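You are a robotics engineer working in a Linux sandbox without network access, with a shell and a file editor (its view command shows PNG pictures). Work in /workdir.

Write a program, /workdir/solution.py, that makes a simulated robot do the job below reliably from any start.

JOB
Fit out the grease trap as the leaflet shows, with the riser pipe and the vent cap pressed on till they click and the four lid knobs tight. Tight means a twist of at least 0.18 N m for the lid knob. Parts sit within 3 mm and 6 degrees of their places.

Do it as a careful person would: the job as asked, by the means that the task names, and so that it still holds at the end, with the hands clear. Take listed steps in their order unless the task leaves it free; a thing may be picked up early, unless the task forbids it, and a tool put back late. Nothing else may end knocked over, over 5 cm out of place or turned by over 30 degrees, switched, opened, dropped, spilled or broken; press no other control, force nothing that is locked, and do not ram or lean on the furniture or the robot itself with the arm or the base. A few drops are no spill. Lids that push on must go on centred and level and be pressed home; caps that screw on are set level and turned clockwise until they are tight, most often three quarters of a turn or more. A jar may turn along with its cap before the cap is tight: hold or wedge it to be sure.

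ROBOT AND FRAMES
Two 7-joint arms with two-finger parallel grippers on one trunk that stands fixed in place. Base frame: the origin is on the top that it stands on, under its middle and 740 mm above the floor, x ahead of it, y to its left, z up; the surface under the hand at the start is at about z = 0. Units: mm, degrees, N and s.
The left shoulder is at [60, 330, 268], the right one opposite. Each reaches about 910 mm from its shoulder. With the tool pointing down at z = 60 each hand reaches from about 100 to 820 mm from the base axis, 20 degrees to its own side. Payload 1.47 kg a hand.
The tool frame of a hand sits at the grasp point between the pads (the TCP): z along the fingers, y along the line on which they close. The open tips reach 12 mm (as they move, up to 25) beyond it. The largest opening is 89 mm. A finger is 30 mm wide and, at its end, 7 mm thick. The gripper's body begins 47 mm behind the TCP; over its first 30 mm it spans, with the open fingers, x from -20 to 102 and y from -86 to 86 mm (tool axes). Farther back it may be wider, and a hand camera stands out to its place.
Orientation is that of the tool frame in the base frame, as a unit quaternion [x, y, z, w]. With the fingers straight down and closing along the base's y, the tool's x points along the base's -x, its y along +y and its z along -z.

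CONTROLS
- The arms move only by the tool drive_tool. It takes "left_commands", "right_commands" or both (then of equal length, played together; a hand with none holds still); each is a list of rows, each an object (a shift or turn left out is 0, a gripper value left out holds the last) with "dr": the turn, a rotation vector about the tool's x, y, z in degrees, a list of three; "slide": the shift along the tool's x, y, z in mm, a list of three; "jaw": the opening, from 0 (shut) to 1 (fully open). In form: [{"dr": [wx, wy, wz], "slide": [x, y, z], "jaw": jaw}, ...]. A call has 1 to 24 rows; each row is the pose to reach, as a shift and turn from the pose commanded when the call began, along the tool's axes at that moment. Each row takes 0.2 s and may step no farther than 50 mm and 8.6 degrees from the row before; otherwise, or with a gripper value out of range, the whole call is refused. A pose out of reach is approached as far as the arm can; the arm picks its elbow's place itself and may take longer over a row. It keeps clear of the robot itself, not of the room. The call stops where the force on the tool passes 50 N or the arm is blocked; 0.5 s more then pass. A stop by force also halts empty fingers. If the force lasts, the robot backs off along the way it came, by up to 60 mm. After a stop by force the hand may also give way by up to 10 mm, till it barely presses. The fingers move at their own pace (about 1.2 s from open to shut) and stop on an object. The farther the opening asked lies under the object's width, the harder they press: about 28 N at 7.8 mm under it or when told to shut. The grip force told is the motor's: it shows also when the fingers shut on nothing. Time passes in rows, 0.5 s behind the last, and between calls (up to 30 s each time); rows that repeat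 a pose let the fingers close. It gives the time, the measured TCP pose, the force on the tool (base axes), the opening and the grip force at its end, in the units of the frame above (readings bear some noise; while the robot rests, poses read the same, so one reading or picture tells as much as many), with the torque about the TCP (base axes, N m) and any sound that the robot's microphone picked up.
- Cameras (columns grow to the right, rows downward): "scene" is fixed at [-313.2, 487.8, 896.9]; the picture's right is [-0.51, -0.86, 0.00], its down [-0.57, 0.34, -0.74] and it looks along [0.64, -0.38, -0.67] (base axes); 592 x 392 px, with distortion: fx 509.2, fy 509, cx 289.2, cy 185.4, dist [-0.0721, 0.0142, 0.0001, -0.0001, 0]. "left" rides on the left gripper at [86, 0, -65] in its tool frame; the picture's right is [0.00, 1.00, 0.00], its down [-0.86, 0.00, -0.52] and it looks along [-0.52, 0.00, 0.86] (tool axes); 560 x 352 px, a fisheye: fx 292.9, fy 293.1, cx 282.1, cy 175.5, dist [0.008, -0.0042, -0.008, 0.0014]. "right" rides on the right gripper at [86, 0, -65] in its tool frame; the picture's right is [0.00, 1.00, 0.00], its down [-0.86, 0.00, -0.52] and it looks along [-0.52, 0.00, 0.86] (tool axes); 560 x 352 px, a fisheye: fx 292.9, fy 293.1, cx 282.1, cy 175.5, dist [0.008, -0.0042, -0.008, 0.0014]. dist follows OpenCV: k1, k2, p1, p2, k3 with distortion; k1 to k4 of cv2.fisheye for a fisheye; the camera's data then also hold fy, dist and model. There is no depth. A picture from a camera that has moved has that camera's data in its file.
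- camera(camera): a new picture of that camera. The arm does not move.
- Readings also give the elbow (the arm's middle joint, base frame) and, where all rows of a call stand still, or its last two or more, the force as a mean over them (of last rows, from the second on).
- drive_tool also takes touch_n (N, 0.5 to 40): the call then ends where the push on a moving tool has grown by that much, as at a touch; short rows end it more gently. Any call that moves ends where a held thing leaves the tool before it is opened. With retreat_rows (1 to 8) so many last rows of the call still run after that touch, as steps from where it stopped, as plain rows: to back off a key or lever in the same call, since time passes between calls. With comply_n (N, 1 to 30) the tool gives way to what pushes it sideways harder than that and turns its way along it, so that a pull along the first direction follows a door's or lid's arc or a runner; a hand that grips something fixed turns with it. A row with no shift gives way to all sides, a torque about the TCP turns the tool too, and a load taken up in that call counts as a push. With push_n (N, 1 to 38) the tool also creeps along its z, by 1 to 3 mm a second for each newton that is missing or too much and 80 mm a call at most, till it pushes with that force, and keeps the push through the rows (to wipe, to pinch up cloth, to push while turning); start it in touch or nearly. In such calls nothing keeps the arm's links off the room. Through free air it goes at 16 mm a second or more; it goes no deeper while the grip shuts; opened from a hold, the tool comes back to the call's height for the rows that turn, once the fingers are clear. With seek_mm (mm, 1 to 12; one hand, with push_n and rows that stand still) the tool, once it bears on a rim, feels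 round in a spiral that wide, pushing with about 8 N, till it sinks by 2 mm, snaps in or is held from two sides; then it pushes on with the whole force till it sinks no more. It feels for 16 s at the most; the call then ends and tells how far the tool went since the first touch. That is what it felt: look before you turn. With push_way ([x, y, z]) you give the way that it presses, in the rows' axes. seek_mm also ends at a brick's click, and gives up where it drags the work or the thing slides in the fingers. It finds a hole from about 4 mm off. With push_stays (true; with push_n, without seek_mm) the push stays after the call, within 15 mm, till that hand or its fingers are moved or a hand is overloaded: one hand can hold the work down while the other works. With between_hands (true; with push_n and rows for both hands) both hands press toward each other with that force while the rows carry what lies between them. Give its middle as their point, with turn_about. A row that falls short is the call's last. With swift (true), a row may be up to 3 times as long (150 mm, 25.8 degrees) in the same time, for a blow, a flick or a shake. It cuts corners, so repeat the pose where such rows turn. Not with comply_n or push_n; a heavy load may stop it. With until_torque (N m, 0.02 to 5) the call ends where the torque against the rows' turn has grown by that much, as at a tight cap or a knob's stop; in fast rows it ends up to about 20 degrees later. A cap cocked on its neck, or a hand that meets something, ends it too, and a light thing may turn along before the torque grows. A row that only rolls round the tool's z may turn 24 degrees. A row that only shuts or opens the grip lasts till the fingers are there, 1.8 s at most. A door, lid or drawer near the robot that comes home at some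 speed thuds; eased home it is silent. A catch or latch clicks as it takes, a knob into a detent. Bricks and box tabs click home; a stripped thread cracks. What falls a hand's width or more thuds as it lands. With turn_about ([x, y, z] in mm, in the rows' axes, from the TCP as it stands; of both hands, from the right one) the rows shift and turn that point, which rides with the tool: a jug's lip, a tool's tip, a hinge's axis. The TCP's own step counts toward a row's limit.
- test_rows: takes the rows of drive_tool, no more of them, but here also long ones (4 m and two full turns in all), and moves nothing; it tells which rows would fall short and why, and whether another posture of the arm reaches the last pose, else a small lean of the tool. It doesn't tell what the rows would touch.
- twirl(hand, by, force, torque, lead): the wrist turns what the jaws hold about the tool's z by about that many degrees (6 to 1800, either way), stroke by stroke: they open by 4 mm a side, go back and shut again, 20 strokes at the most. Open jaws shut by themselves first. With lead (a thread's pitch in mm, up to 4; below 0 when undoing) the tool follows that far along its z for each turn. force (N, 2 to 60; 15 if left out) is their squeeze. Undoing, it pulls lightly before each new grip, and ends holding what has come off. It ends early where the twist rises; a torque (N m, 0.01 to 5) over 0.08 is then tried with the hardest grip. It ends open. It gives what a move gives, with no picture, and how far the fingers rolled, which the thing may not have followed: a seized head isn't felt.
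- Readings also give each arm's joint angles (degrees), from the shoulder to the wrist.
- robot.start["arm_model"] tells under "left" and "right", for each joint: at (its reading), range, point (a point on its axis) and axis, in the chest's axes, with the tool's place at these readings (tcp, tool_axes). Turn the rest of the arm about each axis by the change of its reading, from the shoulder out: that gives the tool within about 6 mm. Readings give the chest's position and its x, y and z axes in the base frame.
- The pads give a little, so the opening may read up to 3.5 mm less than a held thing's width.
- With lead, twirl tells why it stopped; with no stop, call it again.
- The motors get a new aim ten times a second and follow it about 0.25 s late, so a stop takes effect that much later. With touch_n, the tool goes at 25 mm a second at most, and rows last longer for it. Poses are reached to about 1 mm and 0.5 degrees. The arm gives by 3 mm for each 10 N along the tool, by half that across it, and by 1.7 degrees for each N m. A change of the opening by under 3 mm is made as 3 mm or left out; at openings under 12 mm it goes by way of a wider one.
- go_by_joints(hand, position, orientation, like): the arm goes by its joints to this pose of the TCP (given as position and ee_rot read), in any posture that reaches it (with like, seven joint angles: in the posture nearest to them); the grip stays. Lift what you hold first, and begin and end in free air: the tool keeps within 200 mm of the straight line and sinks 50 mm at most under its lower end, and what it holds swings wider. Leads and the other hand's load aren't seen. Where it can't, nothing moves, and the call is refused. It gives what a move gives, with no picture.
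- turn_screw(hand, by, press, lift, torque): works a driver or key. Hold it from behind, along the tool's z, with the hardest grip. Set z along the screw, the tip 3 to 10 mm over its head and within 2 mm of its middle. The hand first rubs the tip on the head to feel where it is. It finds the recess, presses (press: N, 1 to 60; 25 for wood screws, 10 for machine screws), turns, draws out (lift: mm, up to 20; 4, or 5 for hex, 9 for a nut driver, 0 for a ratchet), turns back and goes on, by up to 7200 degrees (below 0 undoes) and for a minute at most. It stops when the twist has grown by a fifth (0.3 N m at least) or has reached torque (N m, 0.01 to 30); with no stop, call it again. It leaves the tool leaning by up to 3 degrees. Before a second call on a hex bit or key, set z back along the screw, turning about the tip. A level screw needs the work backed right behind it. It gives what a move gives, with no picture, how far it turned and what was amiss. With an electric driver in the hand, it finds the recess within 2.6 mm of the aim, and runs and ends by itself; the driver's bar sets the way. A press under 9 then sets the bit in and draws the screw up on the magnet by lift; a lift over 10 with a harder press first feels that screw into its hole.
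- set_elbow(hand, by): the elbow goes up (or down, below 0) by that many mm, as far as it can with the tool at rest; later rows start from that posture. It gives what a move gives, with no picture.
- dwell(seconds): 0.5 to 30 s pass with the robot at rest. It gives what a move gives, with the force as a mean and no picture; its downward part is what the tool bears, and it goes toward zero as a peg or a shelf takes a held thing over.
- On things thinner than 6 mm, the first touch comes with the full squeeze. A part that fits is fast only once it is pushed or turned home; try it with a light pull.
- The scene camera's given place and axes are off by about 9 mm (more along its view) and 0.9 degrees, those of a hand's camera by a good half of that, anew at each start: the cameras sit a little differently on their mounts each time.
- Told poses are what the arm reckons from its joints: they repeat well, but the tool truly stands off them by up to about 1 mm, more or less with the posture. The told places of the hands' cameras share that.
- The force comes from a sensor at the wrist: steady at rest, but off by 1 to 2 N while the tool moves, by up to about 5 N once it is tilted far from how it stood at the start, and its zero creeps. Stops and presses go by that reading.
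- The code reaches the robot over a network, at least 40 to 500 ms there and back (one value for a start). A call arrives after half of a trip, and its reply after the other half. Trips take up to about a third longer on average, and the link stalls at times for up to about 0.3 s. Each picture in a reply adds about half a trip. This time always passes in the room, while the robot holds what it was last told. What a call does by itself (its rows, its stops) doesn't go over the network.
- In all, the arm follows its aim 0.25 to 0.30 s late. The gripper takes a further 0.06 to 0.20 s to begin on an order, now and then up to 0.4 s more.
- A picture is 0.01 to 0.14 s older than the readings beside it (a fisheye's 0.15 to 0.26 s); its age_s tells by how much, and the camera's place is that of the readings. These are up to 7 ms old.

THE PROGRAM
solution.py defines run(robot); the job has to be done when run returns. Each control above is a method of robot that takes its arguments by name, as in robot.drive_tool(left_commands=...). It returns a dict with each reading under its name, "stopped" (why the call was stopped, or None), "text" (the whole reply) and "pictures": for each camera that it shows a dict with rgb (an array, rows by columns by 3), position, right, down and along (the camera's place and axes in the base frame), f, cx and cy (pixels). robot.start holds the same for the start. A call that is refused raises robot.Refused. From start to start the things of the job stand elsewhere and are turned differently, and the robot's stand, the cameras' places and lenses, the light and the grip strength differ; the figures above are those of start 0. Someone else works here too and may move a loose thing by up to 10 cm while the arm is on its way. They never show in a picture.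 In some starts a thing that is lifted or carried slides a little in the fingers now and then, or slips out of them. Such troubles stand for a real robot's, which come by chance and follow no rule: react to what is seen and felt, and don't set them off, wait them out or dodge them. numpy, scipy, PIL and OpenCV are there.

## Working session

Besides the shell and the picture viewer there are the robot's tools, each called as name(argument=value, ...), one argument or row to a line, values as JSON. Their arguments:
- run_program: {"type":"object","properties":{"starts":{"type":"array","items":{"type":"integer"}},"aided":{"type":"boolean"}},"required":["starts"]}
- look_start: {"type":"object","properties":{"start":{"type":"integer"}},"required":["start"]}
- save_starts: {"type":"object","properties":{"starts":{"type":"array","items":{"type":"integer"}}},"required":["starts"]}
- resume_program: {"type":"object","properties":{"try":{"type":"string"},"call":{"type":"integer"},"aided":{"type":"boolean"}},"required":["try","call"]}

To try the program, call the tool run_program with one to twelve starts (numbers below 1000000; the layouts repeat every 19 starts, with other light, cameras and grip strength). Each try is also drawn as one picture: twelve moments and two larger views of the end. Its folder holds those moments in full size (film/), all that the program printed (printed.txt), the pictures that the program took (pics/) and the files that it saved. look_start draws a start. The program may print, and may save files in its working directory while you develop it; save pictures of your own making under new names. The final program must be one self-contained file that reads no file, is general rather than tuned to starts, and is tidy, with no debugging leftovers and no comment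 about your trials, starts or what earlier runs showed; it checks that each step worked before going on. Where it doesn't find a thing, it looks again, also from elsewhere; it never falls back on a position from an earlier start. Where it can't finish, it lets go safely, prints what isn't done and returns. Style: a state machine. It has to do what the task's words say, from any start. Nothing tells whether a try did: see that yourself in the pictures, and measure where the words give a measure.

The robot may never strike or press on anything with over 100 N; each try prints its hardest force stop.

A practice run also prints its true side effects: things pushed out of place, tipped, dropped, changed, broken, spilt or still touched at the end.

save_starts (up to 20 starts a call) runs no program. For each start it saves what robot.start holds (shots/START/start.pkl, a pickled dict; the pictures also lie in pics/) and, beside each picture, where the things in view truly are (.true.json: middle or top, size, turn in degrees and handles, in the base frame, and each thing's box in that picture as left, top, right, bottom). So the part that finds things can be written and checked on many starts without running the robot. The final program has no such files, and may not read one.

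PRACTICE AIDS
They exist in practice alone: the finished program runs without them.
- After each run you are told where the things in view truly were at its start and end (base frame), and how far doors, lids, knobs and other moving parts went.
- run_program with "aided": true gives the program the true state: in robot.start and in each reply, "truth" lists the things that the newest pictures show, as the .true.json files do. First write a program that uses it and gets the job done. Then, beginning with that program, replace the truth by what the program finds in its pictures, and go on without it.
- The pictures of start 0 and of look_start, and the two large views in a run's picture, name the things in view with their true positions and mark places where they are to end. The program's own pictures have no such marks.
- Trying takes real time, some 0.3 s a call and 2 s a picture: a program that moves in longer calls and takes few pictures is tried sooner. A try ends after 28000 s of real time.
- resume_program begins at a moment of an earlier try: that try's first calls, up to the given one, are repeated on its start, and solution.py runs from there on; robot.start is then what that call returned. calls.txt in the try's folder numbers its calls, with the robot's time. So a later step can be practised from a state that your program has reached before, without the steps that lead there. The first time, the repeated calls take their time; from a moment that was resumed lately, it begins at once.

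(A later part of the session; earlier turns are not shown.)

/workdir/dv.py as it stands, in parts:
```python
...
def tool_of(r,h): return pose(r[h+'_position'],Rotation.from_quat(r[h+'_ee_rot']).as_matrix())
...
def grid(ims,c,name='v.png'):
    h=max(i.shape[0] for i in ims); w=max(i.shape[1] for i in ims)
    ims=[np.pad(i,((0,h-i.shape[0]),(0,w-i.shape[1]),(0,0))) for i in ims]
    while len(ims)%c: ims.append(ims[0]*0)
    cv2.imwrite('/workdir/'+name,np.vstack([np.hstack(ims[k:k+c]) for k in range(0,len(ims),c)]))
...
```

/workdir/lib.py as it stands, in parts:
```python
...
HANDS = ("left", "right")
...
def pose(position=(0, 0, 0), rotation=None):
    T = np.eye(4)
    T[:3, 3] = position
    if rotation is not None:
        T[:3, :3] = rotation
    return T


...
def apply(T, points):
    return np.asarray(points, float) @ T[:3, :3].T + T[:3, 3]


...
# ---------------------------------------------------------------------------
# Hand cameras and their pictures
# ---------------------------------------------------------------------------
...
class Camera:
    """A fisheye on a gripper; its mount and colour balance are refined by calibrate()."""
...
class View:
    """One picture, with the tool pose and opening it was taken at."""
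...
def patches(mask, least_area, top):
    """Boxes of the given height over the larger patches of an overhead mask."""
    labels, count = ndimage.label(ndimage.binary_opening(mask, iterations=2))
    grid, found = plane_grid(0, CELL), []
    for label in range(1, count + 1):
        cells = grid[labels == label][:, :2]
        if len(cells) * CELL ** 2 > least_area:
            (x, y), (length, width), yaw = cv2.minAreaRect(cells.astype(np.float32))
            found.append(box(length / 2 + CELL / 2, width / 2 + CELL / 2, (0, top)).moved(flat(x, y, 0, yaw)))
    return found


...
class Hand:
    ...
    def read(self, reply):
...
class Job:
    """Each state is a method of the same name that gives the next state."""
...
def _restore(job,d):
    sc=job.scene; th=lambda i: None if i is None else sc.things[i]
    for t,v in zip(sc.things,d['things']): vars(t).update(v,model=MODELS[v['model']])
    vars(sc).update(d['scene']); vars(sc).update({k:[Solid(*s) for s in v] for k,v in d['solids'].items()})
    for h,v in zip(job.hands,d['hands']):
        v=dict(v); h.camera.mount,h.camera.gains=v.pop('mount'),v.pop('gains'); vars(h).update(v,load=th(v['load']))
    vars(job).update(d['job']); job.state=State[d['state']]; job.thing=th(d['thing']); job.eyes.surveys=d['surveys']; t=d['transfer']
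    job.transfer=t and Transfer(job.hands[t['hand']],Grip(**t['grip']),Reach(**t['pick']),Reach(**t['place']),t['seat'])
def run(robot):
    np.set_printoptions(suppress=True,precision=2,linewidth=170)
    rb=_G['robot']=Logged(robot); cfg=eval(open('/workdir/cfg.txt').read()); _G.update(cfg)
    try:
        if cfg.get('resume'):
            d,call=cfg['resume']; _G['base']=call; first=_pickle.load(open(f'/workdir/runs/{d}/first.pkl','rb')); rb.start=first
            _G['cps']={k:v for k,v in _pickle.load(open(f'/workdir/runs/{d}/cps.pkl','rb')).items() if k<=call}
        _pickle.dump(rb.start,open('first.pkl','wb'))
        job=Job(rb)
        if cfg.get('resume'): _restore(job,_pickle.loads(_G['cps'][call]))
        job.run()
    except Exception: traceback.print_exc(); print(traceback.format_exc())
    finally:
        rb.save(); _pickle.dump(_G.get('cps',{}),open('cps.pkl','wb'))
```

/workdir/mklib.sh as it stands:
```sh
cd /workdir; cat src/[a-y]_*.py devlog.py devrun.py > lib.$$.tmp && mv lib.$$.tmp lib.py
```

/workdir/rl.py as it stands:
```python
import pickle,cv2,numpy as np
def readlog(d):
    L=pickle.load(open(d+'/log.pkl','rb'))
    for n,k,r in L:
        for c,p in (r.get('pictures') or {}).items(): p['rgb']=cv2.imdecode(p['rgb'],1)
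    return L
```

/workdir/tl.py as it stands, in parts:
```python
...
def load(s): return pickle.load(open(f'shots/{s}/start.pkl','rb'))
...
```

```bash
cd /workdir && cat > tmp1.py <<'E'
from dv import *
L=readlog('runs/014_start19')
i=0
for n,k,r in L:
    if n in('start','note'): continue
    i+=1
    if 'refused' in r: print(i,n,k.get('hand'),np.round(k['position']),np.round(k['like']),r['refused'][:300], '\n     from',np.round(last[k['hand']+'_joint angles']),last[k['hand']+'_position'],'other',last[('left' if k['hand']=='right' else 'right')+'_position'])
    if 'left_position' in r: last=r
E
python3 tmp1.py
```

```text
256 go_by_joints right [223. 269. 175.] [ 75.  32.   0.  82.  -0.  66. 135.] it found no way there; nothing moved 
     from [ 42. -16.   2. 133.   1.  63. 134.] [335.6, -59.8, 234.8] other [60.1, 679.9, 400.0]
257 go_by_joints right [242. 286. 175.] [ 74.  37.   0.  73.  -0.  69. 104.] it found no way there; nothing moved 
     from [ 42. -16.   2. 133.   1.  63. 134.] [335.6, -59.8, 234.8] other [60.1, 679.9, 400.0]
258 go_by_joints right [244. 337. 175.] [75. 53.  0. 47. -0. 80. 45.] it found no way there; nothing moved 
     from [ 42. -16.   2. 133.   1.  63. 134.] [335.6, -59.8, 234.8] other [60.1, 679.9, 400.0]
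259 go_by_joints right [250. 311. 175.] [74. 44.  0. 62. -0. 74. 74.] it found no way there; nothing moved 
     from [ 42. -16.   2. 133.   1.  63. 134.] [335.6, -59.8, 234.8] other [60.1, 679.9, 400.0]
283 go_by_joints right [195. 311. 219.] [  58.   44.   35.   61.  -24.   81. -136.] it found no way there; nothing moved 
     from [  22.   27.   26.   74.  -18.   84. -102.] [527.0, 32.7, 282.8] other [60.2, 680.3, 400.1]
284 go_by_joints right [197. 311. 179.] [ 74.  29.   0.  89.  17.  50. -55.] it found no way there; nothing moved 
     from [  22.   27.   26.   74.  -18.   84. -102.] [527.0, 32.7, 282.8] other [60.2, 680.3, 400.1]
293 go_by_joints right [192. 318. 194.] [  59.   46.   35.   62.  -25.   79. -135.] it found no way there; nothing moved 
     from [ 54.   5.   7.  70.  -0. 105. -80.] [288.3, 74.4, 472.3] other [60.2, 680.3, 400.0]
300 go_by_joints right [197. 312. 219.] [ 75.  29.   0.  82.  12.  59. 129.] it found no way there; nothing moved 
     from [60. 33.  1. 80. 19. 67. 84.] [308.2, 248.5, 179.8] other [60.2, 680.4, 400.0]
309 go_by_joints right [200. 310. 219.] [ 76.  27.   0.  86.   9.  54. 146.] it found no way there; nothing moved 
     from [ 64.  15.   2. 110.  20.  46. 113.] [257.3, 204.7, 178.5] other [60.2, 680.3, 400.0]
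318 go_by_joints right [192. 317. 194.] [ 59.  46.  35.  62. -25.  79. 135.] it found no way there; nothing moved 
     from [61. 34.  0. 80. 20. 68. 83.] [308.8, 249.2, 179.2] other [60.2, 680.3, 400.0]
325 go_by_joints right [198. 313. 219.] [ 74.  32.   0.  77.  15.  64. 113.] it found no way there; nothing moved 
     from [ 76.   4.  -1. 127.   9.  32. 158.] [190.3, 183.1, 179.3] other [60.2, 680.3, 400.0]
335 go_by_joints right [195. 320. 219.] [ 60.  47.  35.  56. -25.  83. 135.] it found no way there; nothing moved 
     from [ 64.   5.  -1.  70.   0. 105. 129.] [273.1, 82.9, 473.3] other [60.3, 680.3, 400.0]
342 go_by_joints right [199. 311. 219.] [ 74.  29.   0.  82.  13.  59. -51.] it found no way there; nothing moved 
     from [60. 34.  1. 79. 19. 68. 83.] [310.0, 251.1, 179.0] other [60.2, 680.4, 400.0]
351 go_by_joints right [192. 317. 194.] [ 59.  46.  35.  62. -25.  78.   0.] it found no way there; nothing moved 
     from [  61.    5.    0.   70.    0.  105. -108.] [280.8, 78.5, 472.0] other [60.4, 680.1, 400.0]
```

View /workdir/runs/014_start19/film.png

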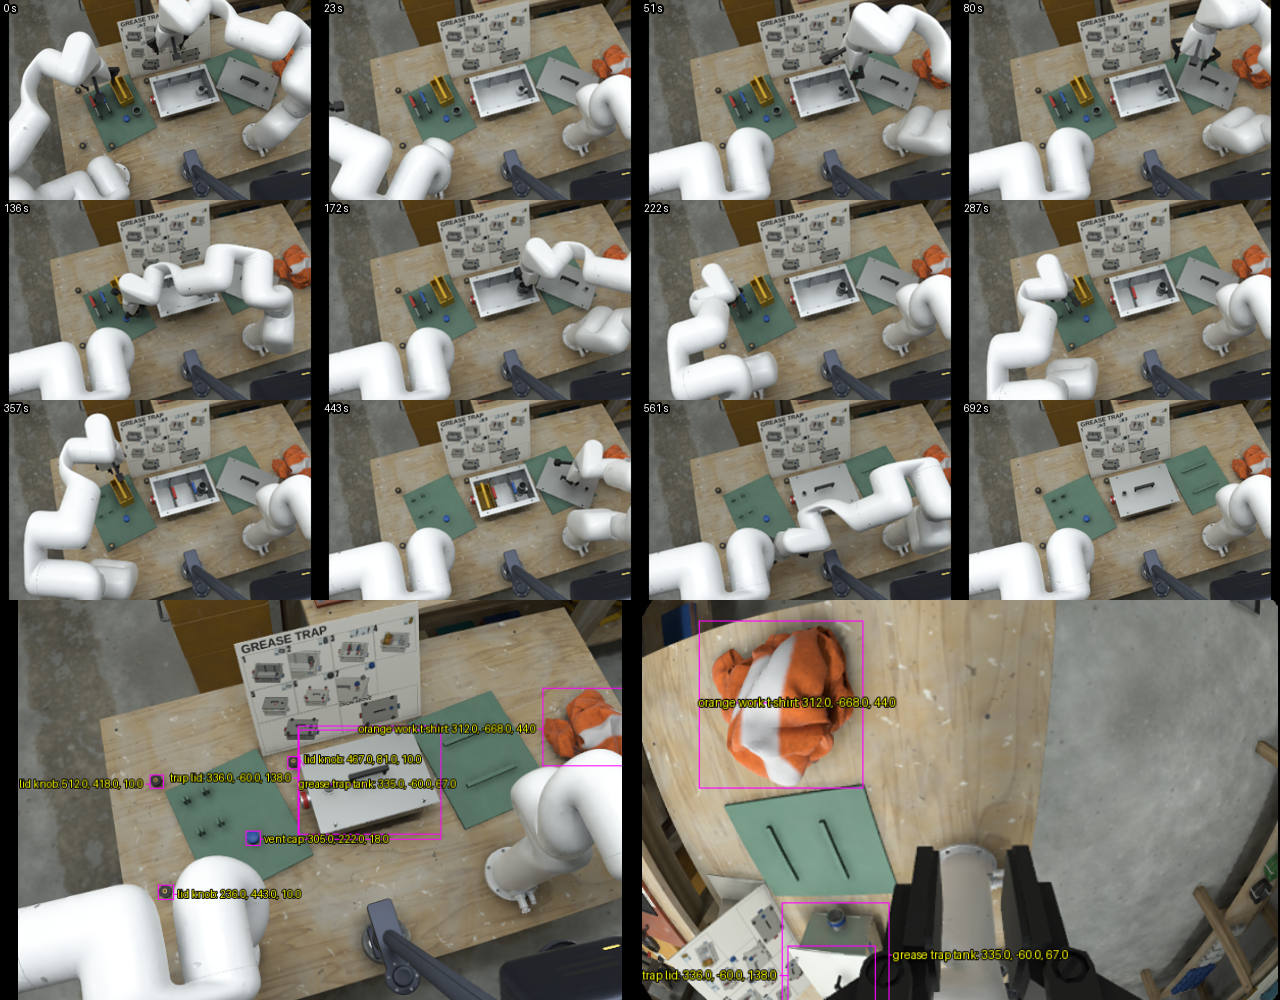

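```bash
cd /workdir && cat > tmp1.py <<'E'
from dv import *
import glob
# all accepted go_by_joints goals: distance of tool axis from other shoulder etc.
for d in ['runs/014_start19','runs/014_start28']:
    L=readlog(d)
    rows=[]
    for n,k,r in L:
        if n=='go_by_joints':
            h=k['hand']; side=1 if h=='left' else -1
            T=pose(k['position'],Rotation.from_quat(k['orientation']).as_matrix())
            P=np.array([apply(T,(0,0,-z)) for z in np.linspace(0,246,12)])
            oth=np.array([60,-330*side,268]); own=np.array([60,330*side,268])
            dcol=np.hypot(*(P[:,:2]-oth[:2]).T).min()
            rows.append((round(dcol),'REF' if 'refused' in r else 'ok',h,np.round(k['position']).tolist(),np.round(k['like']).tolist()))
    for r in sorted(rows)[:32]: print(r)
    print()
s=L[0][2]
for h in HANDS: print(h,s['arm_model'][h])
E
python3 tmp1.py
```

```text
(133, 'REF', 'right', [192.0, 317.0, 194.0], [59.0, 46.0, 35.0, 62.0, -25.0, 78.0, 0.0])
(133, 'REF', 'right', [192.0, 317.0, 194.0], [59.0, 46.0, 35.0, 62.0, -25.0, 79.0, 135.0])
(133, 'REF', 'right', [192.0, 318.0, 194.0], [59.0, 46.0, 35.0, 62.0, -25.0, 79.0, -135.0])
(135, 'REF', 'right', [195.0, 320.0, 219.0], [60.0, 47.0, 35.0, 56.0, -25.0, 83.0, 135.0])
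(136, 'REF', 'right', [195.0, 311.0, 219.0], [58.0, 44.0, 35.0, 61.0, -24.0, 81.0, -136.0])
(138, 'REF', 'right', [197.0, 311.0, 179.0], [74.0, 29.0, 0.0, 89.0, 17.0, 50.0, -55.0])
(138, 'REF', 'right', [197.0, 312.0, 219.0], [75.0, 29.0, 0.0, 82.0, 12.0, 59.0, 129.0])
(139, 'REF', 'right', [198.0, 313.0, 219.0], [74.0, 32.0, 0.0, 77.0, 15.0, 64.0, 113.0])
(141, 'REF', 'right', [199.0, 311.0, 219.0], [74.0, 29.0, 0.0, 82.0, 13.0, 59.0, -51.0])
(141, 'REF', 'right', [200.0, 310.0, 219.0], [76.0, 27.0, 0.0, 86.0, 9.0, 54.0, 146.0])
(142, 'ok', 'right', [129.0, 206.0, 179.0], [84.0, 7.0, 0.0, 123.0, -13.0, 35.0, -146.0])
(143, 'ok', 'right', [130.0, 206.0, 179.0], [84.0, 7.0, 0.0, 123.0, -13.0, 35.0, -146.0])
(145, 'ok', 'right', [132.0, 205.0, 179.0], [84.0, 6.0, 0.0, 123.0, -13.0, 34.0, -146.0])
(145, 'ok', 'right', [133.0, 205.0, 179.0], [84.0, 6.0, 0.0, 123.0, -13.0, 34.0, -146.0])
(150, 'ok', 'right', [127.0, 196.0, 179.0], [85.0, 5.0, 0.0, 125.0, -13.0, 34.0, -145.0])
(174, 'REF', 'right', [223.0, 269.0, 175.0], [75.0, 32.0, 0.0, 82.0, -0.0, 66.0, 135.0])
(184, 'REF', 'right', [244.0, 337.0, 175.0], [75.0, 53.0, 0.0, 47.0, -0.0, 80.0, 45.0])
(187, 'REF', 'right', [242.0, 286.0, 175.0], [74.0, 37.0, 0.0, 73.0, -0.0, 69.0, 104.0])
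(190, 'REF', 'right', [250.0, 311.0, 175.0], [74.0, 44.0, 0.0, 62.0, -0.0, 74.0, 74.0])
(196, 'ok', 'right', [190.0, 183.0, 179.0], [75.0, 4.0, 0.0, 127.0, 9.0, 32.0, 158.0])
(196, 'ok', 'right', [193.0, 185.0, 179.0], [74.0, 5.0, 0.0, 126.0, 9.0, 32.0, 158.0])
(197, 'ok', 'right', [190.0, 183.0, 179.0], [75.0, 4.0, 0.0, 127.0, 9.0, 32.0, 158.0])
(234, 'ok', 'right', [257.0, 204.0, 179.0], [65.0, 15.0, 0.0, 110.0, 20.0, 46.0, 112.0])
(234, 'ok', 'right', [258.0, 204.0, 179.0], [65.0, 15.0, 0.0, 110.0, 20.0, 46.0, 112.0])
(260, 'ok', 'right', [307.0, 249.0, 179.0], [61.0, 33.0, 0.0, 81.0, 20.0, 67.0, 83.0])
(261, 'ok', 'right', [308.0, 249.0, 179.0], [61.0, 33.0, 0.0, 80.0, 20.0, 67.0, 83.0])
(261, 'ok', 'right', [308.0, 249.0, 179.0], [61.0, 33.0, 0.0, 80.0, 20.0, 67.0, 83.0])
(261, 'ok', 'right', [308.0, 249.0, 179.0], [61.0, 33.0, 0.0, 80.0, 20.0, 67.0, 83.0])
(263, 'ok', 'right', [311.0, 251.0, 179.0], [61.0, 34.0, 0.0, 79.0, 20.0, 68.0, 83.0])
(264, 'ok', 'right', [309.0, 242.0, 179.0], [60.0, 32.0, 0.0, 82.0, 20.0, 67.0, 82.0])
(291, 'ok', 'right', [289.0, 150.0, 162.0], [65.0, 15.0, 0.0, 109.0, -0.0, 56.0, -145.0])
(295, 'ok', 'right', [184.0, 62.0, 426.0], [72.0, -10.0, 0.0, 95.0, 0.0, 95.0, -31.0])

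(186, 'ok', 'right', [275.0, 339.0, 166.0], [73.0, 37.0, 0.0, 81.0, -6.0, 44.0, 17.0])
(216, 'ok', 'right', [275.0, 310.0, 162.0], [71.0, 46.0, 0.0, 60.0, 0.0, 73.0, 161.0])
(281, 'ok', 'left', [330.0, -252.0, 175.0], [65.0, 37.0, 0.0, 74.0, -0.0, 69.0, -85.0])
(286, 'ok', 'left', [335.0, -250.0, 239.0], [65.0, 36.0, 0.0, 65.0, -0.0, 79.0, 155.0])
(287, 'ok', 'left', [336.0, -250.0, 210.0], [65.0, 36.0, 0.0, 69.0, -0.0, 74.0, 155.0])
(292, 'ok', 'left', [339.0, -245.0, 175.0], [64.0, 36.0, 0.0, 75.0, -0.0, 69.0, 124.0])
(300, 'ok', 'left', [335.0, -210.0, 294.0], [63.0, 27.0, 0.0, 70.0, -0.0, 83.0, -117.0])
(300, 'ok', 'left', [335.0, -210.0, 294.0], [63.0, 27.0, 0.0, 70.0, -0.0, 83.0, -117.0])
(300, 'ok', 'left', [335.0, -210.0, 294.0], [63.0, 27.0, 0.0, 70.0, -0.0, 83.0, -117.0])
(300, 'ok', 'left', [335.0, -210.0, 294.0], [63.0, 27.0, 0.0, 70.0, -0.0, 83.0, -117.0])
(300, 'ok', 'left', [335.0, -210.0, 294.0], [63.0, 27.0, 0.0, 70.0, -0.0, 83.0, -117.0])
(300, 'ok', 'left', [335.0, -210.0, 294.0], [63.0, 27.0, 0.0, 70.0, -0.0, 83.0, -117.0])
(300, 'ok', 'left', [335.0, -210.0, 294.0], [63.0, 27.0, 0.0, 70.0, -0.0, 83.0, -117.0])
(300, 'ok', 'left', [335.0, -210.0, 294.0], [63.0, 27.0, 0.0, 70.0, -0.0, 83.0, -117.0])
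(300, 'ok', 'left', [335.0, -210.0, 294.0], [63.0, 27.0, 0.0, 70.0, -0.0, 83.0, -117.0])
(329, 'ok', 'left', [307.0, -113.0, 194.0], [61.0, 9.0, 0.0, 112.0, -0.0, 59.0, -119.0])
(349, 'ok', 'left', [335.0, -115.0, 298.0], [58.0, 9.0, 0.0, 95.0, -0.0, 76.0, -122.0])
(372, 'ok', 'left', [364.0, -116.0, 194.0], [56.0, 15.0, 0.0, 104.0, -0.0, 61.0, 56.0])
(382, 'ok', 'right', [280.0, 17.0, 426.0], [58.0, -10.0, 0.0, 95.0, 0.0, 95.0, 13.0])
(455, 'ok', 'left', [330.0, 100.0, 380.0], [48.0, -14.0, 0.0, 106.0, -10.0, 99.0, 137.0])
(455, 'ok', 'right', [330.0, -100.0, 380.0], [48.0, -14.0, 0.0, 106.0, -10.0, 99.0, 137.0])
(486, 'ok', 'left', [402.0, 16.0, 472.0], [43.0, 5.0, 0.0, 70.0, 0.0, 105.0, 153.0])
(510, 'ok', 'left', [300.0, 120.0, 380.0], [41.0, -30.0, 0.0, 120.0, -0.0, 90.0, -49.0])
(510, 'ok', 'right', [300.0, -120.0, 380.0], [41.0, -30.0, 0.0, 120.0, -0.0, 90.0, -49.0])
(511, 'ok', 'left', [450.0, 0.0, 380.0], [40.0, 8.0, 0.0, 83.0, -0.0, 90.0, 40.0])
(511, 'ok', 'right', [450.0, 0.0, 380.0], [40.0, 8.0, 0.0, 82.0, -0.0, 90.0, 40.0])
(582, 'ok', 'left', [300.0, 200.0, 360.0], [14.0, -30.0, 0.0, 123.0, 15.0, 100.0, -130.0])
(582, 'ok', 'right', [300.0, -200.0, 360.0], [14.0, -30.0, 0.0, 123.0, 15.0, 100.0, -130.0])
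(616, 'ok', 'left', [378.0, 198.0, 188.0], [23.0, -22.0, 0.0, 145.0, -0.0, 56.0, -157.0])
(628, 'ok', 'left', [402.0, 197.0, 294.0], [21.0, -22.0, 0.0, 128.0, -0.0, 74.0, -148.0])
(645, 'ok', 'left', [434.0, 195.0, 188.0], [20.0, -11.0, 0.0, 136.0, -0.0, 55.0, 20.0])
(653, 'ok', 'left', [368.0, 247.0, 190.0], [15.0, -27.0, 0.0, 149.0, -0.0, 58.0, -165.0])

left {'at': [51.35, -20.4, -14.18, 115.57, -4.96, 84.29, -141.49], 'range': [[-175.0, 175.0], [-116.0, 118.0], [-175.0, 175.0], [-3.0, 181.0], [-175.0, 175.0], [-95.0, 178.0], [-175.0, 175.0]], 'point': [[60.0, 330.0, 0.0], [60.0, 330.0, 0.0], [-3.8, 409.8, 274.7], [36.0, 380.6, 292.4], [312.8, 168.7, 335.1], [312.8, 168.7, 335.1], [372.3, 121.4, 238.1]], 'axis': [[0.0, 0.0, -1.0], [0.781, 0.6245, 0.0], [0.2177, -0.2723, -0.9373], [0.6138, 0.7848, -0.0854], [-0.7785, 0.6197, 0.0997], [0.6229, 0.7823, 0.0005], [-0.0001, -0.0006, 1.0]], 'slides': [False, False, False, False, False, False, False], 'tcp': [372.3, 121.5, 88.3], 'tool_axes': [[-1.0, 0.0003, -0.0001], [0.0003, 1.0, 0.0006], [0.0001, 0.0006, -1.0]]}
right {'at': [62.06, -39.95, -24.56, 125.18, -15.54, 92.2, -137.81], 'range': [[-175.0, 175.0], [-116.0, 118.0], [-175.0, 175.0], [-3.0, 181.0], [-175.0, 175.0], [-95.0, 178.0], [-175.0, 175.0]], 'point': [[60.0, -330.0, 0.0], [60.0, -330.0, 0.0], [-28.1, -496.2, 224.7], [8.3, -474.1, 255.3], [273.8, -261.3, 342.1], [273.8, -261.3, 342.1], [330.0, -210.5, 244.9]], 'axis': [[0.0, 0.0, 1.0], [-0.8835, 0.4685, 0.0], [-0.3008, -0.5673, 0.7666], [-0.6542, 0.7076, 0.2669], [0.7404, 0.6712, 0.0355], [-0.6716, 0.7409, -0.0008], [-0.0015, -0.0025, -1.0]], 'slides': [False, False, False, False, False, False, False], 'tcp': [329.8, -210.9, 95.1], 'tool_axes': [[-1.0, 0.0, 0.0015], [0.0, 1.0, -0.0025], [-0.0015, -0.0025, -1.0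]]}
```

```bash
cd /workdir && cat > dv2.py <<'E'
from dv import *
import lib
def runviews(d):
    """views of a full run, keyed by call number, with the calibrated cameras and checkpoints"""
    L=readlog(d); first=pickle.load(open(d+'/first.pkl','rb')); cams={h:Camera(first['pictures'][h]) for h in HANDS}
    cps={k:pickle.loads(v) for k,v in pickle.load(open(d+'/cps.pkl','rb')).items()}
    for h,v in zip(HANDS,cps[max(cps)]['hands']): cams[h].mount,cams[h].gains=v['mount'],v['gains']
    V={}; i=int(open(d+'/base.txt').read()) if os.path.exists(d+'/base.txt') else 0; R={}
    for n,k,r in L:
        if n not in('start','note'): i+=1
        R[i]=(n,k,r)
        if 'left_position' in r: last=r
        if n=='camera' and k['camera'] in HANDS:
            h=k['camera']; v=View(cams[h],r['pictures'][h]['rgb'],tool_of(last,h),last[h+'_opening']); v.hand=h; v.truth=r.get('truth'); V[i]=v
    return V,cps,R,first
class Fake:
    Refused=ZeroDivisionError
    def __init__(s,start): s.start=start
def jobat(first,cps,call):
    job=Job(Fake(first)); lib._restore(job,cps[max(k for k in cps if k<=call)]); return job
def lab(v,t,z=1):
    im=cv2.resize(v.rgb[...,::-1],None,fx=z,fy=z,interpolation=cv2.INTER_CUBIC); cv2.putText(im,str(t),(4,16),0,0.55,(0,255,255),2); return im
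E
cat > tmp1.py <<'E'
from dv2 import *
V,cps,R,first=runviews('runs/014_start19')
print(list(V))
grid([lab(V[k],k) for k in (224,227,230,233,238,246,250,142)],2)
E
python3 tmp1.py
```

```text
[5, 8, 11, 14, 17, 20, 23, 26, 32, 35, 38, 41, 44, 47, 50, 53, 56, 59, 64, 72, 76, 88, 97, 100, 105, 108, 113, 121, 125, 133, 136, 139, 142, 145, 148, 151, 154, 157, 162, 170, 174, 182, 185, 188, 191, 196, 204, 208, 216, 219, 224, 227, 230, 233, 238, 246, 250, 265, 268, 271, 274, 277, 287, 291, 296, 299, 304, 308, 313, 317, 321, 324, 329, 333, 338, 341, 345, 349]
```

View /workdir/v.png

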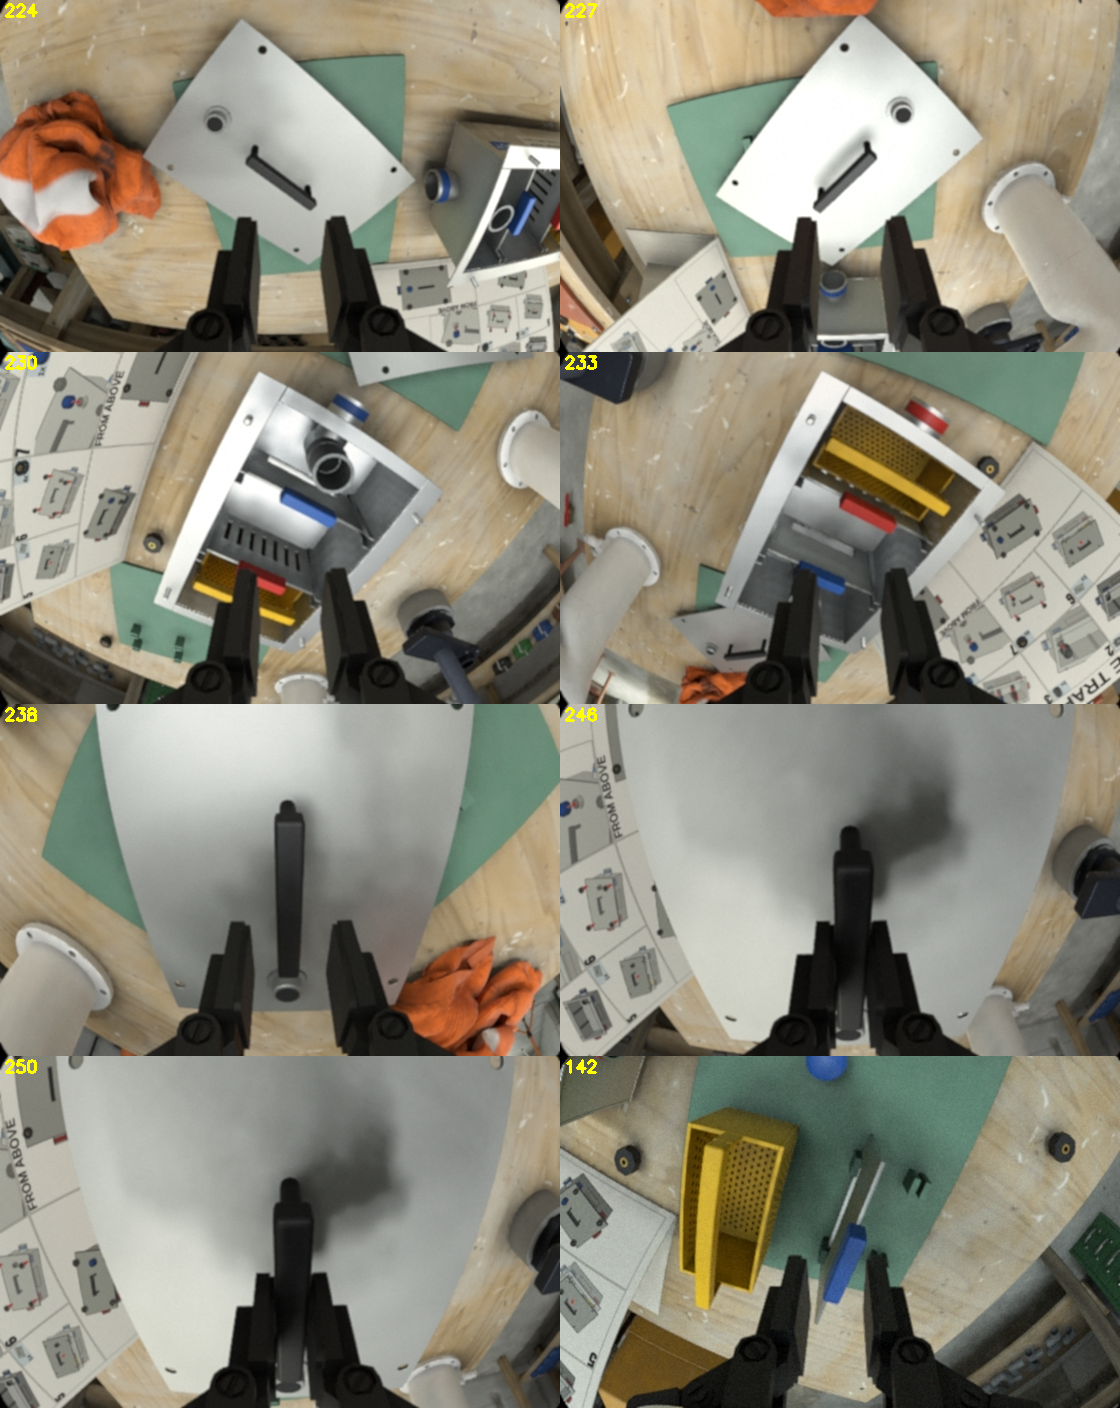

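```bash
cd /workdir && grep -n -A22 "PICK outlet" runs/014_start28/printed.txt | cut -c1-250 | head -40; cat > tmp1.py <<'E'
from dv2 import *
V,cps,R,first=runviews('runs/014_start28')
print(list(V))
for k in sorted(R):
    n,kw,r=R[k]
    if 175<k<215 and 'left_position' in r:
        h=kw.get('hand') or ('left' if 'left_commands' in kw else 'right' if 'right_commands' in kw else h)
        print(k,n,h,r['time_s'],r[h+'_position'],r[h+'_opening'],r[h+'_grasp_force'],r[h+'_ft_force'],r[h+'_moment'],r.get('heard'),r.get('stopped'))
    elif 175<k<215 and r.get('truth'):
        print(k,n,[(t['centre'],t['tilt'],t['yaw']) for t in r['truth'] if t['name']=='outlet baffle'])
E
python3 tmp1.py
```

```text
61:[167 t321 cpu45] PICK outlet baffle
62-   172 refit outlet baffle (0.68, 0.63, 5.2) at [406.5 196.9  57. ] t0.0 err [-0.5  0.9  0. ] true t0 dyaw 0.1
63-   175 gripped left 12.0 
64-[177 t340 cpu45] INSERT outlet baffle
65-   180 load outlet baffle [(0.45, [-2.5, 0.5, 0.0, -0.0, 0.0, -0.2]), (0.52, [-3.9, 0.2, 2.5, 0.4, -1.3, 0.1])] at [ 338.5 -208.1  234.3] t0.2 err [ 1.5  0.9 10.3] true t0 dyaw 0.3
66-   180 refit tank (0.75, 1.0, 0.6) at [ 335.3 -160.1   67. ] t0.0 err [ 0.3 -0.1  0. ] true t0 dyaw 0.0
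67-   184 load outlet baffle [(0.43, [-2.8, -0.0, 0.0, -0.0, -0.0, 0.0]), (0.43, [0.7, 0.0, -2.6, 0.2, 1.9, 0.0])] at [ 338.1 -209.6  176.7] t0.2 err [ 4.1  0.4 10.7] true t0 dyaw 0.3
68-   184 refit tank (0.76, 1.0, 0.3) at [ 335.3 -159.8   67. ] t0.0 err [0.3 0.2 0. ] true t0 dyaw 0.0
69-   186 inserted left 113.6 
70-   188 sought left 10.5 
71-Setback in INSERT: the outlet baffle did not go in
72-[188 t366 cpu46] RECOVER outlet baffle
73-[189 t367 cpu46] INSERT outlet baffle
74-   192 load outlet baffle [(0.41, [-0.2, 0.2, 0.0, -0.0, -0.0, -0.2]), (0.44, [2.1, -0.1, 0.5, 0.5, 2.8, 0.0])] at [ 340.7 -209.2  233.9] t0.1 err [3.7 0.8 9.9] true t1 dyaw 0.5
75-   192 refit tank (0.74, 1.0, 0.2) at [ 335.2 -159.7   67. ] t0.0 err [0.2 0.3 0. ] true t0 dyaw 0.0
76-   196 load outlet baffle [(0.39, [-0.0, -0.5, 0.0, -0.0, -0.0, 0.4]), (0.42, [3.1, -0.3, -2.1, 0.2, 1.6, 0.3])] at [ 335.6 -210.   177.2] t0.1 err [ 4.6  1.  10.2] true t1 dyaw -0.4
77-   196 refit tank (0.78, 1.0, 0.4) at [ 335.4 -159.6   67. ] t0.0 err [0.4 0.4 0. ] true t0 dyaw 0.1
78-   198 inserted left 114.0 
79-   200 sought left 10.8 
80-Setback in INSERT: the outlet baffle did not go in
81-[200 t391 cpu46] RECOVER outlet baffle
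82-[201 t392 cpu46] INSERT outlet baffle
83-   204 load outlet baffle [(0.39, [0.5, 0.4, 0.0, 0.0, 0.0, -0.6]), (0.46, [1.4, 0.2, -0.1, 0.7, 1.0, -0.4])] at [ 339.8 -209.4  233.7] t0.3 err [1.8 1.6 9.7] true t2 dyaw 0.6
[5, 8, 11, 14, 17, 20, 23, 26, 32, 35, 38, 41, 44, 47, 50, 53, 56, 59, 67, 75, 83, 86, 91, 100, 104, 115, 124, 127, 130, 133, 138, 146, 150, 158, 161, 164, 167, 172, 180, 184, 192, 196, 204, 208, 214, 218, 224, 228, 234, 238, 244, 248, 254, 258, 264, 268]
176 drive_tool left 338.0 [406.7, 197.2, 147.6] 12.0 28.3 [0.4, -0.5, -0.9] [0.06, 0.06, -0.01] None None
177 drive_tool left 339.6 [406.1, 197.5, 294.6] 12.0 28.0 [0.4, -0.1, -0.8] [0.0, 0.06, 0.0] None None
178 go_by_joints left 342.3 [335.2, -209.2, 294.6] 12.0 27.6 [0.1, -0.2, -1.0] [0.02, 0.02, -0.01] None None
179 dwell left 343.4 [336.0, -208.9, 294.4] 12.0 28.2 [0.0, -0.3, -1.0] [0.03, 0.01, 0.0] None None
180 camera [([337.0, -209.0, 224.0], 0, -90.0)]
181 drive_tool left 345.1 [333.1, -210.7, 294.4] 12.0 28.4 [0.3, -0.3, -1.0] [0.03, 0.05, 0.0] None None
182 drive_tool left 348.0 [332.9, -210.5, 237.2] 12.0 27.6 [0.5, -0.3, -0.6] [0.02, 0.07, 0.0] None None
183 dwell left 349.1 [332.8, -210.4, 236.8] 12.0 27.9 [0.3, -0.1, -0.6] [0.01, 0.06, 0.0] None None
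184 camera [([334.0, -210.0, 166.0], 0, -90.0)]
185 drive_tool left 350.0 [330.7, -209.9, 234.4] 12.0 27.8 [2.1, -0.5, 0.5] [0.0, -0.04, 0.02] None None
186 drive_tool left 351.1 [331.1, -210.7, 234.0] 12.0 27.5 [2.0, -0.2, 1.6] [-0.04, 0.03, 0.01] None stopped in row 3 (left hand): the force on the tool changed by as much as was asked; the commanded pose now lies on the row's line, as far along as the tool got
187 drive_tool left 363.8 [332.3, -209.8, 153.5] 12.0 28.3 [4.6, -0.3, 0.5] [0.0, -0.01, 0.0] None None
188 drive_tool left 365.6 [332.2, -210.0, 130.9] 12.0 28.3 [3.7, -1.0, -0.5] [-0.01, -0.06, 0.04] None stopped in row 7 (left hand): the force on the tool changed by as much as was asked; the commanded pose now lies on the row's line, as far along as the tool got
189 drive_tool left 367.4 [331.3, -210.3, 294.7] 12.0 28.3 [0.2, -0.3, -0.7] [0.04, 0.04, 0.0] None None
190 go_by_joints left 368.2 [335.1, -209.9, 294.6] 12.0 28.4 [0.5, -0.2, -0.9] [0.02, 0.07, 0.0] None None
191 dwell left 369.3 [335.1, -210.0, 294.0] 12.0 28.1 [0.5, -0.3, -0.7] [0.03, 0.08, 0.0] None None
192 camera [([337.0, -210.0, 224.0], 1, -90.0)]
193 drive_tool left 370.3 [329.2, -210.3, 294.0] 12.0 27.6 [1.0, -0.3, -1.1] [0.03, 0.16, 0.0] None None
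194 drive_tool left 373.2 [329.9, -210.2, 237.1] 12.0 28.0 [0.3, -0.3, -1.0] [0.02, 0.05, -0.01] None None
195 dwell left 374.2 [329.9, -210.3, 237.3] 12.0 28.1 [0.2, -0.3, -1.1] [0.03, 0.04, 0.0] None None
196 camera [([331.0, -211.0, 167.0], 1, -90.0)]
197 drive_tool left 375.2 [330.7, -209.4, 234.6] 12.0 27.7 [1.9, -0.4, 1.5] [-0.01, 0.02, 0.02] None None
198 drive_tool left 376.2 [330.8, -209.4, 234.4] 12.0 27.6 [2.1, -0.5, 0.6] [-0.04, -0.01, 0.02] None stopped in row 2 (left hand): the force on the tool changed by as much as was asked; the commanded pose now lies on the row's line, as far along as the tool got
199 drive_tool left 388.8 [332.3, -209.3, 154.9] 12.0 28.4 [4.7, -0.6, 0.7] [0.06, 0.02, 0.0] None None
200 drive_tool left 390.7 [332.1, -209.2, 131.2] 12.0 27.8 [3.6, -0.9, -0.1] [-0.06, -0.08, -0.06] None stopped in row 7 (left hand): the force on the tool changed by as much as was asked; the commanded pose now lies on the row's line, as far along as the tool got
201 drive_tool left 392.4 [330.8, -210.1, 294.9] 12.0 27.7 [0.3, -0.1, -0.8] [-0.01, 0.04, 0.0] None None
202 go_by_joints left 393.3 [334.8, -209.4, 294.0] 12.0 27.8 [0.4, -0.2, -1.0] [0.01, 0.07, 0.01] None None
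203 dwell left 394.4 [335.0, -209.9, 293.9] 12.0 28.0 [0.4, -0.3, -0.9] [0.03, 0.07, 0.0] None None
204 camera [([338.0, -211.0, 224.0], 2, -90.0)]
205 drive_tool left 395.3 [330.1, -210.4, 294.6] 12.0 27.9 [0.2, -0.5, -0.7] [0.06, 0.03, -0.01] None None
206 drive_tool left 398.2 [330.0, -210.1, 236.8] 12.0 28.1 [0.5, -0.4, -0.8] [0.04, 0.08, 0.0] None None
207 dwell left 399.3 [330.0, -210.1, 237.2] 12.0 27.5 [0.5, -0.2, -0.9] [0.02, 0.08, 0.0] None None
208 camera [([333.0, -211.0, 167.0], 2, -90.0)]
209 drive_tool left 400.2 [330.1, -209.8, 232.8] 12.0 27.5 [0.9, -0.3, -0.7] [0.05, 0.05, -0.01] None None
210 drive_tool left 403.5 [330.8, -209.6, 179.0] 12.0 27.8 [2.4, 0.0, -0.3] [0.04, -0.05, -0.01] None stopped in row 13 (left hand): the force on the tool changed by as much as was asked; the commanded pose now lies on the row's line, as far along as the tool got
211 drive_tool left 405.1 [330.8, -209.6, 294.5] 12.0 28.2 [0.5, -0.3, -0.4] [0.03, 0.08, 0.0] None None
212 go_by_joints left 405.9 [334.9, -209.8, 294.0] 12.0 28.0 [0.4, -0.4, -0.8] [0.04, 0.08, 0.0] None None
213 dwell left 406.9 [334.6, -209.9, 293.9] 12.0 28.0 [0.3, -0.5, -0.7] [0.05, 0.06, 0.0] None None
214 camera [([338.0, -210.0, 223.0], 2, -90.0)]
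```

```bash
cd /workdir && cat > tmp1.py <<'E'
from dv2 import *
for d,rng in (('runs/014_start19',[(112,128),(161,177),(195,211)]),('runs/014_start28',[(137,153),(171,177)])):
  V,cps,R,first=runviews(d)
  for a,b in rng:
   for k in range(a,b):
    n,kw,r=R[k]
    if 'left_position' in r:
        h=kw.get('hand') or ('left' if 'left_commands' in kw else 'right' if 'right_commands' in kw else h)
        print(k,n,h,r['time_s'],r[h+'_position'],r[h+'_opening'],r[h+'_ft_force'],r.get('heard'),(r.get('stopped') or '')[:30])
    elif r.get('truth'):
        print(k,n,[(t['name'][:3],t['centre'],t['tilt']) for t in r['truth'] if 'baffle' in t['name'] or 'basket' in t['name']])
   print()
E
python3 tmp1.py
```

```text
Traceback (most recent call last):
  File "/workdir/tmp1.py", line 8, in <module>
    h=kw.get('hand') or ('left' if 'left_commands' in kw else 'right' if 'right_commands' in kw else h)
                                                                                                     ^
NameError: name 'h' is not defined
```

```bash
cd /workdir && sed -i "s/^from dv2 import \*/from dv2 import *\nh='left'/" tmp1.py && python3 tmp1.py
```

```text
112 dwell left 219.1 [396.8, 346.2, 152.5] 31.7 [-0.2, 0.1, 0.4] None 
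113 camera [('inl', [396.0, 345.0, 59.0], 0), ('out', [407.0, 296.0, 57.0], 0), ('str', [430.0, 209.0, 59.0], 0)]
114 drive_tool left 220.0 [396.4, 345.3, 152.4] 31.7 [-0.4, 0.2, 0.3] None 
115 drive_tool left 221.9 [397.0, 344.8, 120.6] 31.7 [-0.8, -0.2, 0.4] None 
116 drive_tool left 223.5 [396.9, 344.8, 120.7] 11.9 [-1.0, -0.2, 0.4] None 
117 drive_tool left 225.3 [396.5, 344.7, 151.3] 11.9 [-0.5, 0.3, -0.7] None 
118 drive_tool left 226.9 [396.0, 344.4, 298.1] 11.9 [-0.8, 0.1, -0.5] None 
119 go_by_joints left 230.4 [335.5, -14.5, 298.0] 11.9 [-0.6, 0.4, -0.5] None 
120 dwell left 231.4 [335.4, -14.6, 297.5] 11.9 [-0.5, 0.2, -0.6] None 
121 camera [('inl', [335.0, -15.0, 233.0], 0), ('out', [407.0, 296.0, 57.0], 0), ('str', [430.0, 209.0, 59.0], 0)]
122 drive_tool left 232.4 [334.0, -15.1, 297.9] 11.9 [-0.7, 0.0, -0.5] None 
123 drive_tool left 235.2 [334.3, -15.5, 244.9] 11.9 [-0.6, -0.3, -0.7] None 
124 dwell left 236.2 [334.4, -15.6, 245.3] 11.9 [-0.7, -0.3, -0.4] None 
125 camera [('inl', [335.0, -15.0, 180.0], 0), ('out', [407.0, 296.0, 57.0], 0), ('str', [430.0, 209.0, 59.0], 0)]
126 drive_tool left 237.2 [334.6, -15.9, 240.3] 11.9 [-0.5, 0.2, -0.5] None 
127 drive_tool left 243.0 [334.7, -15.9, 126.8] 11.9 [-0.7, 0.2, 0.9] None stopped in row 24 (left hand):

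161 dwell left 304.5 [407.5, 296.0, 148.9] 31.3 [-0.1, 0.2, 0.6] None 
162 camera [('inl', [335.0, -15.0, 62.0], 0), ('out', [407.0, 296.0, 57.0], 0), ('str', [430.0, 209.0, 59.0], 0)]
163 drive_tool left 305.4 [407.5, 296.1, 148.8] 31.3 [0.0, 0.5, 0.4] None 
164 drive_tool left 307.3 [407.4, 295.5, 117.2] 31.3 [-0.2, -0.2, 0.5] None 
165 drive_tool left 308.7 [407.5, 295.5, 117.2] 11.9 [-0.5, 0.1, 0.5] None 
166 drive_tool left 310.5 [406.9, 295.5, 147.3] 11.9 [-0.1, 0.2, -0.7] None 
167 drive_tool left 312.1 [406.9, 295.5, 293.9] 11.9 [-0.4, 0.0, -0.5] None 
168 go_by_joints left 315.7 [334.5, -110.4, 294.0] 11.9 [-0.3, 0.1, -0.3] None 
169 dwell left 316.7 [334.9, -110.1, 294.2] 11.9 [-0.1, 0.1, -0.5] None 
170 camera [('inl', [335.0, -15.0, 62.0], 0), ('out', [335.0, -110.0, 230.0], 0), ('str', [430.0, 209.0, 59.0], 0)]
171 drive_tool left 317.7 [334.4, -110.9, 294.0] 11.9 [0.0, -0.1, -0.4] None 
172 drive_tool left 320.4 [334.0, -110.8, 242.1] 11.9 [0.1, 0.1, -0.5] None 
173 dwell left 321.4 [334.0, -110.7, 242.4] 11.9 [0.0, 0.2, -0.5] None 
174 camera [('inl', [335.0, -15.0, 62.0], 0), ('out', [334.0, -111.0, 178.0], 0), ('str', [430.0, 209.0, 59.0], 0)]
175 drive_tool left 322.4 [334.5, -109.6, 238.2] 11.9 [-0.1, 0.3, -0.4] None 
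176 drive_tool left 328.0 [335.1, -110.5, 124.5] 11.9 [-0.2, -0.1, 0.6] None stopped in row 24 (left hand):

195 dwell left 365.6 [430.0, 209.6, 152.3] 31.3 [0.0, 0.5, 0.3] None 
196 camera [('inl', [335.0, -15.0, 62.0], 0), ('out', [335.0, -110.0, 60.0], 0), ('str', [430.0, 209.0, 59.0], 0)]
197 drive_tool left 366.5 [430.0, 209.6, 152.2] 31.3 [0.1, 0.3, 0.3] None 
198 drive_tool left 368.4 [430.4, 209.7, 120.4] 31.3 [0.1, 0.5, 0.6] None 
199 drive_tool left 369.8 [430.4, 209.7, 120.5] 11.9 [-0.4, 0.4, 2.3] None 
200 drive_tool left 371.6 [430.8, 209.5, 150.7] 11.9 [0.0, 0.4, -0.7] None 
201 drive_tool left 373.2 [430.1, 210.0, 297.5] 11.9 [-0.1, 0.3, -0.6] None 
202 go_by_joints left 375.4 [335.2, 26.1, 297.1] 11.9 [0.2, 0.3, -0.6] None 
203 dwell left 376.4 [335.1, 26.0, 297.0] 11.9 [0.2, 0.3, -0.5] None 
204 camera [('inl', [335.0, -15.0, 62.0], 0), ('out', [335.0, -110.0, 60.0], 0), ('str', [335.0, 26.0, 235.0], 0)]
205 drive_tool left 378.2 [333.7, 25.4, 296.9] 11.9 [0.0, 0.5, -0.9] None 
206 drive_tool left 381.1 [333.9, 25.9, 239.9] 11.9 [-0.1, 0.2, -0.6] None 
207 dwell left 382.1 [333.9, 25.8, 240.3] 11.9 [0.0, 0.0, -0.6] None 
208 camera [('inl', [335.0, -15.0, 62.0], 0), ('out', [335.0, -110.0, 60.0], 0), ('str', [334.0, 26.0, 178.0], 0)]
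209 drive_tool left 383.1 [333.8, 26.2, 235.8] 11.9 [0.0, 0.4, -0.6] None 
210 drive_tool left 388.8 [333.1, 25.8, 123.3] 11.9 [0.5, 0.6, 0.4] None stopped in row 24 (left hand):

137 dwell left 275.6 [396.6, 245.8, 153.0] 31.2 [0.3, -0.2, 0.4] None 
138 camera [('inl', [397.0, 245.0, 59.0], 0), ('out', [407.0, 196.0, 57.0], 0), ('str', [430.0, 109.0, 59.0], 0)]
139 drive_tool left 276.6 [396.6, 245.8, 152.9] 31.2 [0.4, -0.4, 0.3] None 
140 drive_tool left 278.5 [396.1, 246.1, 120.7] 31.2 [0.4, -0.1, 0.2] None 
141 drive_tool left 279.9 [396.2, 246.0, 121.6] 12.0 [-0.5, 0.0, 1.7] None 
142 drive_tool left 281.7 [396.5, 246.1, 151.0] 12.0 [0.3, -0.2, -0.9] None 
143 drive_tool left 283.4 [395.7, 246.0, 299.2] 12.0 [0.5, -0.1, -0.8] None 
144 go_by_joints left 285.8 [335.2, -113.5, 299.2] 12.0 [0.0, 0.0, -1.0] None 
145 dwell left 286.9 [335.3, -113.5, 298.4] 12.0 [0.0, 0.0, -1.1] None 
146 camera [('inl', [335.0, -114.0, 236.0], 0), ('out', [407.0, 196.0, 57.0], 0), ('str', [430.0, 109.0, 59.0], 0)]
147 drive_tool left 288.7 [333.9, -115.4, 298.0] 12.0 [0.4, 0.0, -0.8] None 
148 drive_tool left 291.5 [334.4, -115.3, 242.5] 12.0 [0.4, -0.2, -0.6] None 
149 dwell left 292.6 [334.4, -115.3, 242.9] 12.0 [0.5, -0.2, -0.7] None 
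150 camera [('inl', [334.0, -115.0, 180.0], 0), ('out', [407.0, 196.0, 57.0], 0), ('str', [430.0, 109.0, 59.0], 0)]
151 drive_tool left 293.5 [334.4, -115.5, 238.9] 12.0 [0.4, -0.4, -0.8] None 
152 drive_tool left 298.9 [334.5, -115.5, 124.8] 12.0 [0.7, -0.4, 1.1] None 

171 dwell left 331.8 [402.1, 196.6, 148.7] 31.2 [0.4, -0.1, 0.1] None 
172 camera [('inl', [335.0, -116.0, 62.0], 0), ('out', [407.0, 196.0, 57.0], 0), ('str', [430.0, 109.0, 59.0], 0)]
173 drive_tool left 332.9 [406.9, 197.4, 148.6] 31.2 [0.2, -0.4, 0.0] None 
174 drive_tool left 334.8 [406.8, 196.9, 116.8] 31.2 [0.4, -0.6, 0.2] None 
175 drive_tool left 336.2 [406.3, 197.3, 117.7] 12.0 [0.3, -0.1, 0.2] None 
176 drive_tool left 338.0 [406.7, 197.2, 147.6] 12.0 [0.4, -0.5, -0.9] None 
```

```bash
cd /workdir && cat > tmp1.py <<'E'
from dv2 import *
V,cps,R,first=runviews('runs/014_start28')
V2,*_=runviews('runs/014_start19')
grid([lab(V[k],k) for k in (146,150,180,184,208,75)]+[lab(V2[k],k) for k in (204,208)],2)
E
python3 tmp1.py
```

```text
(no output)
```

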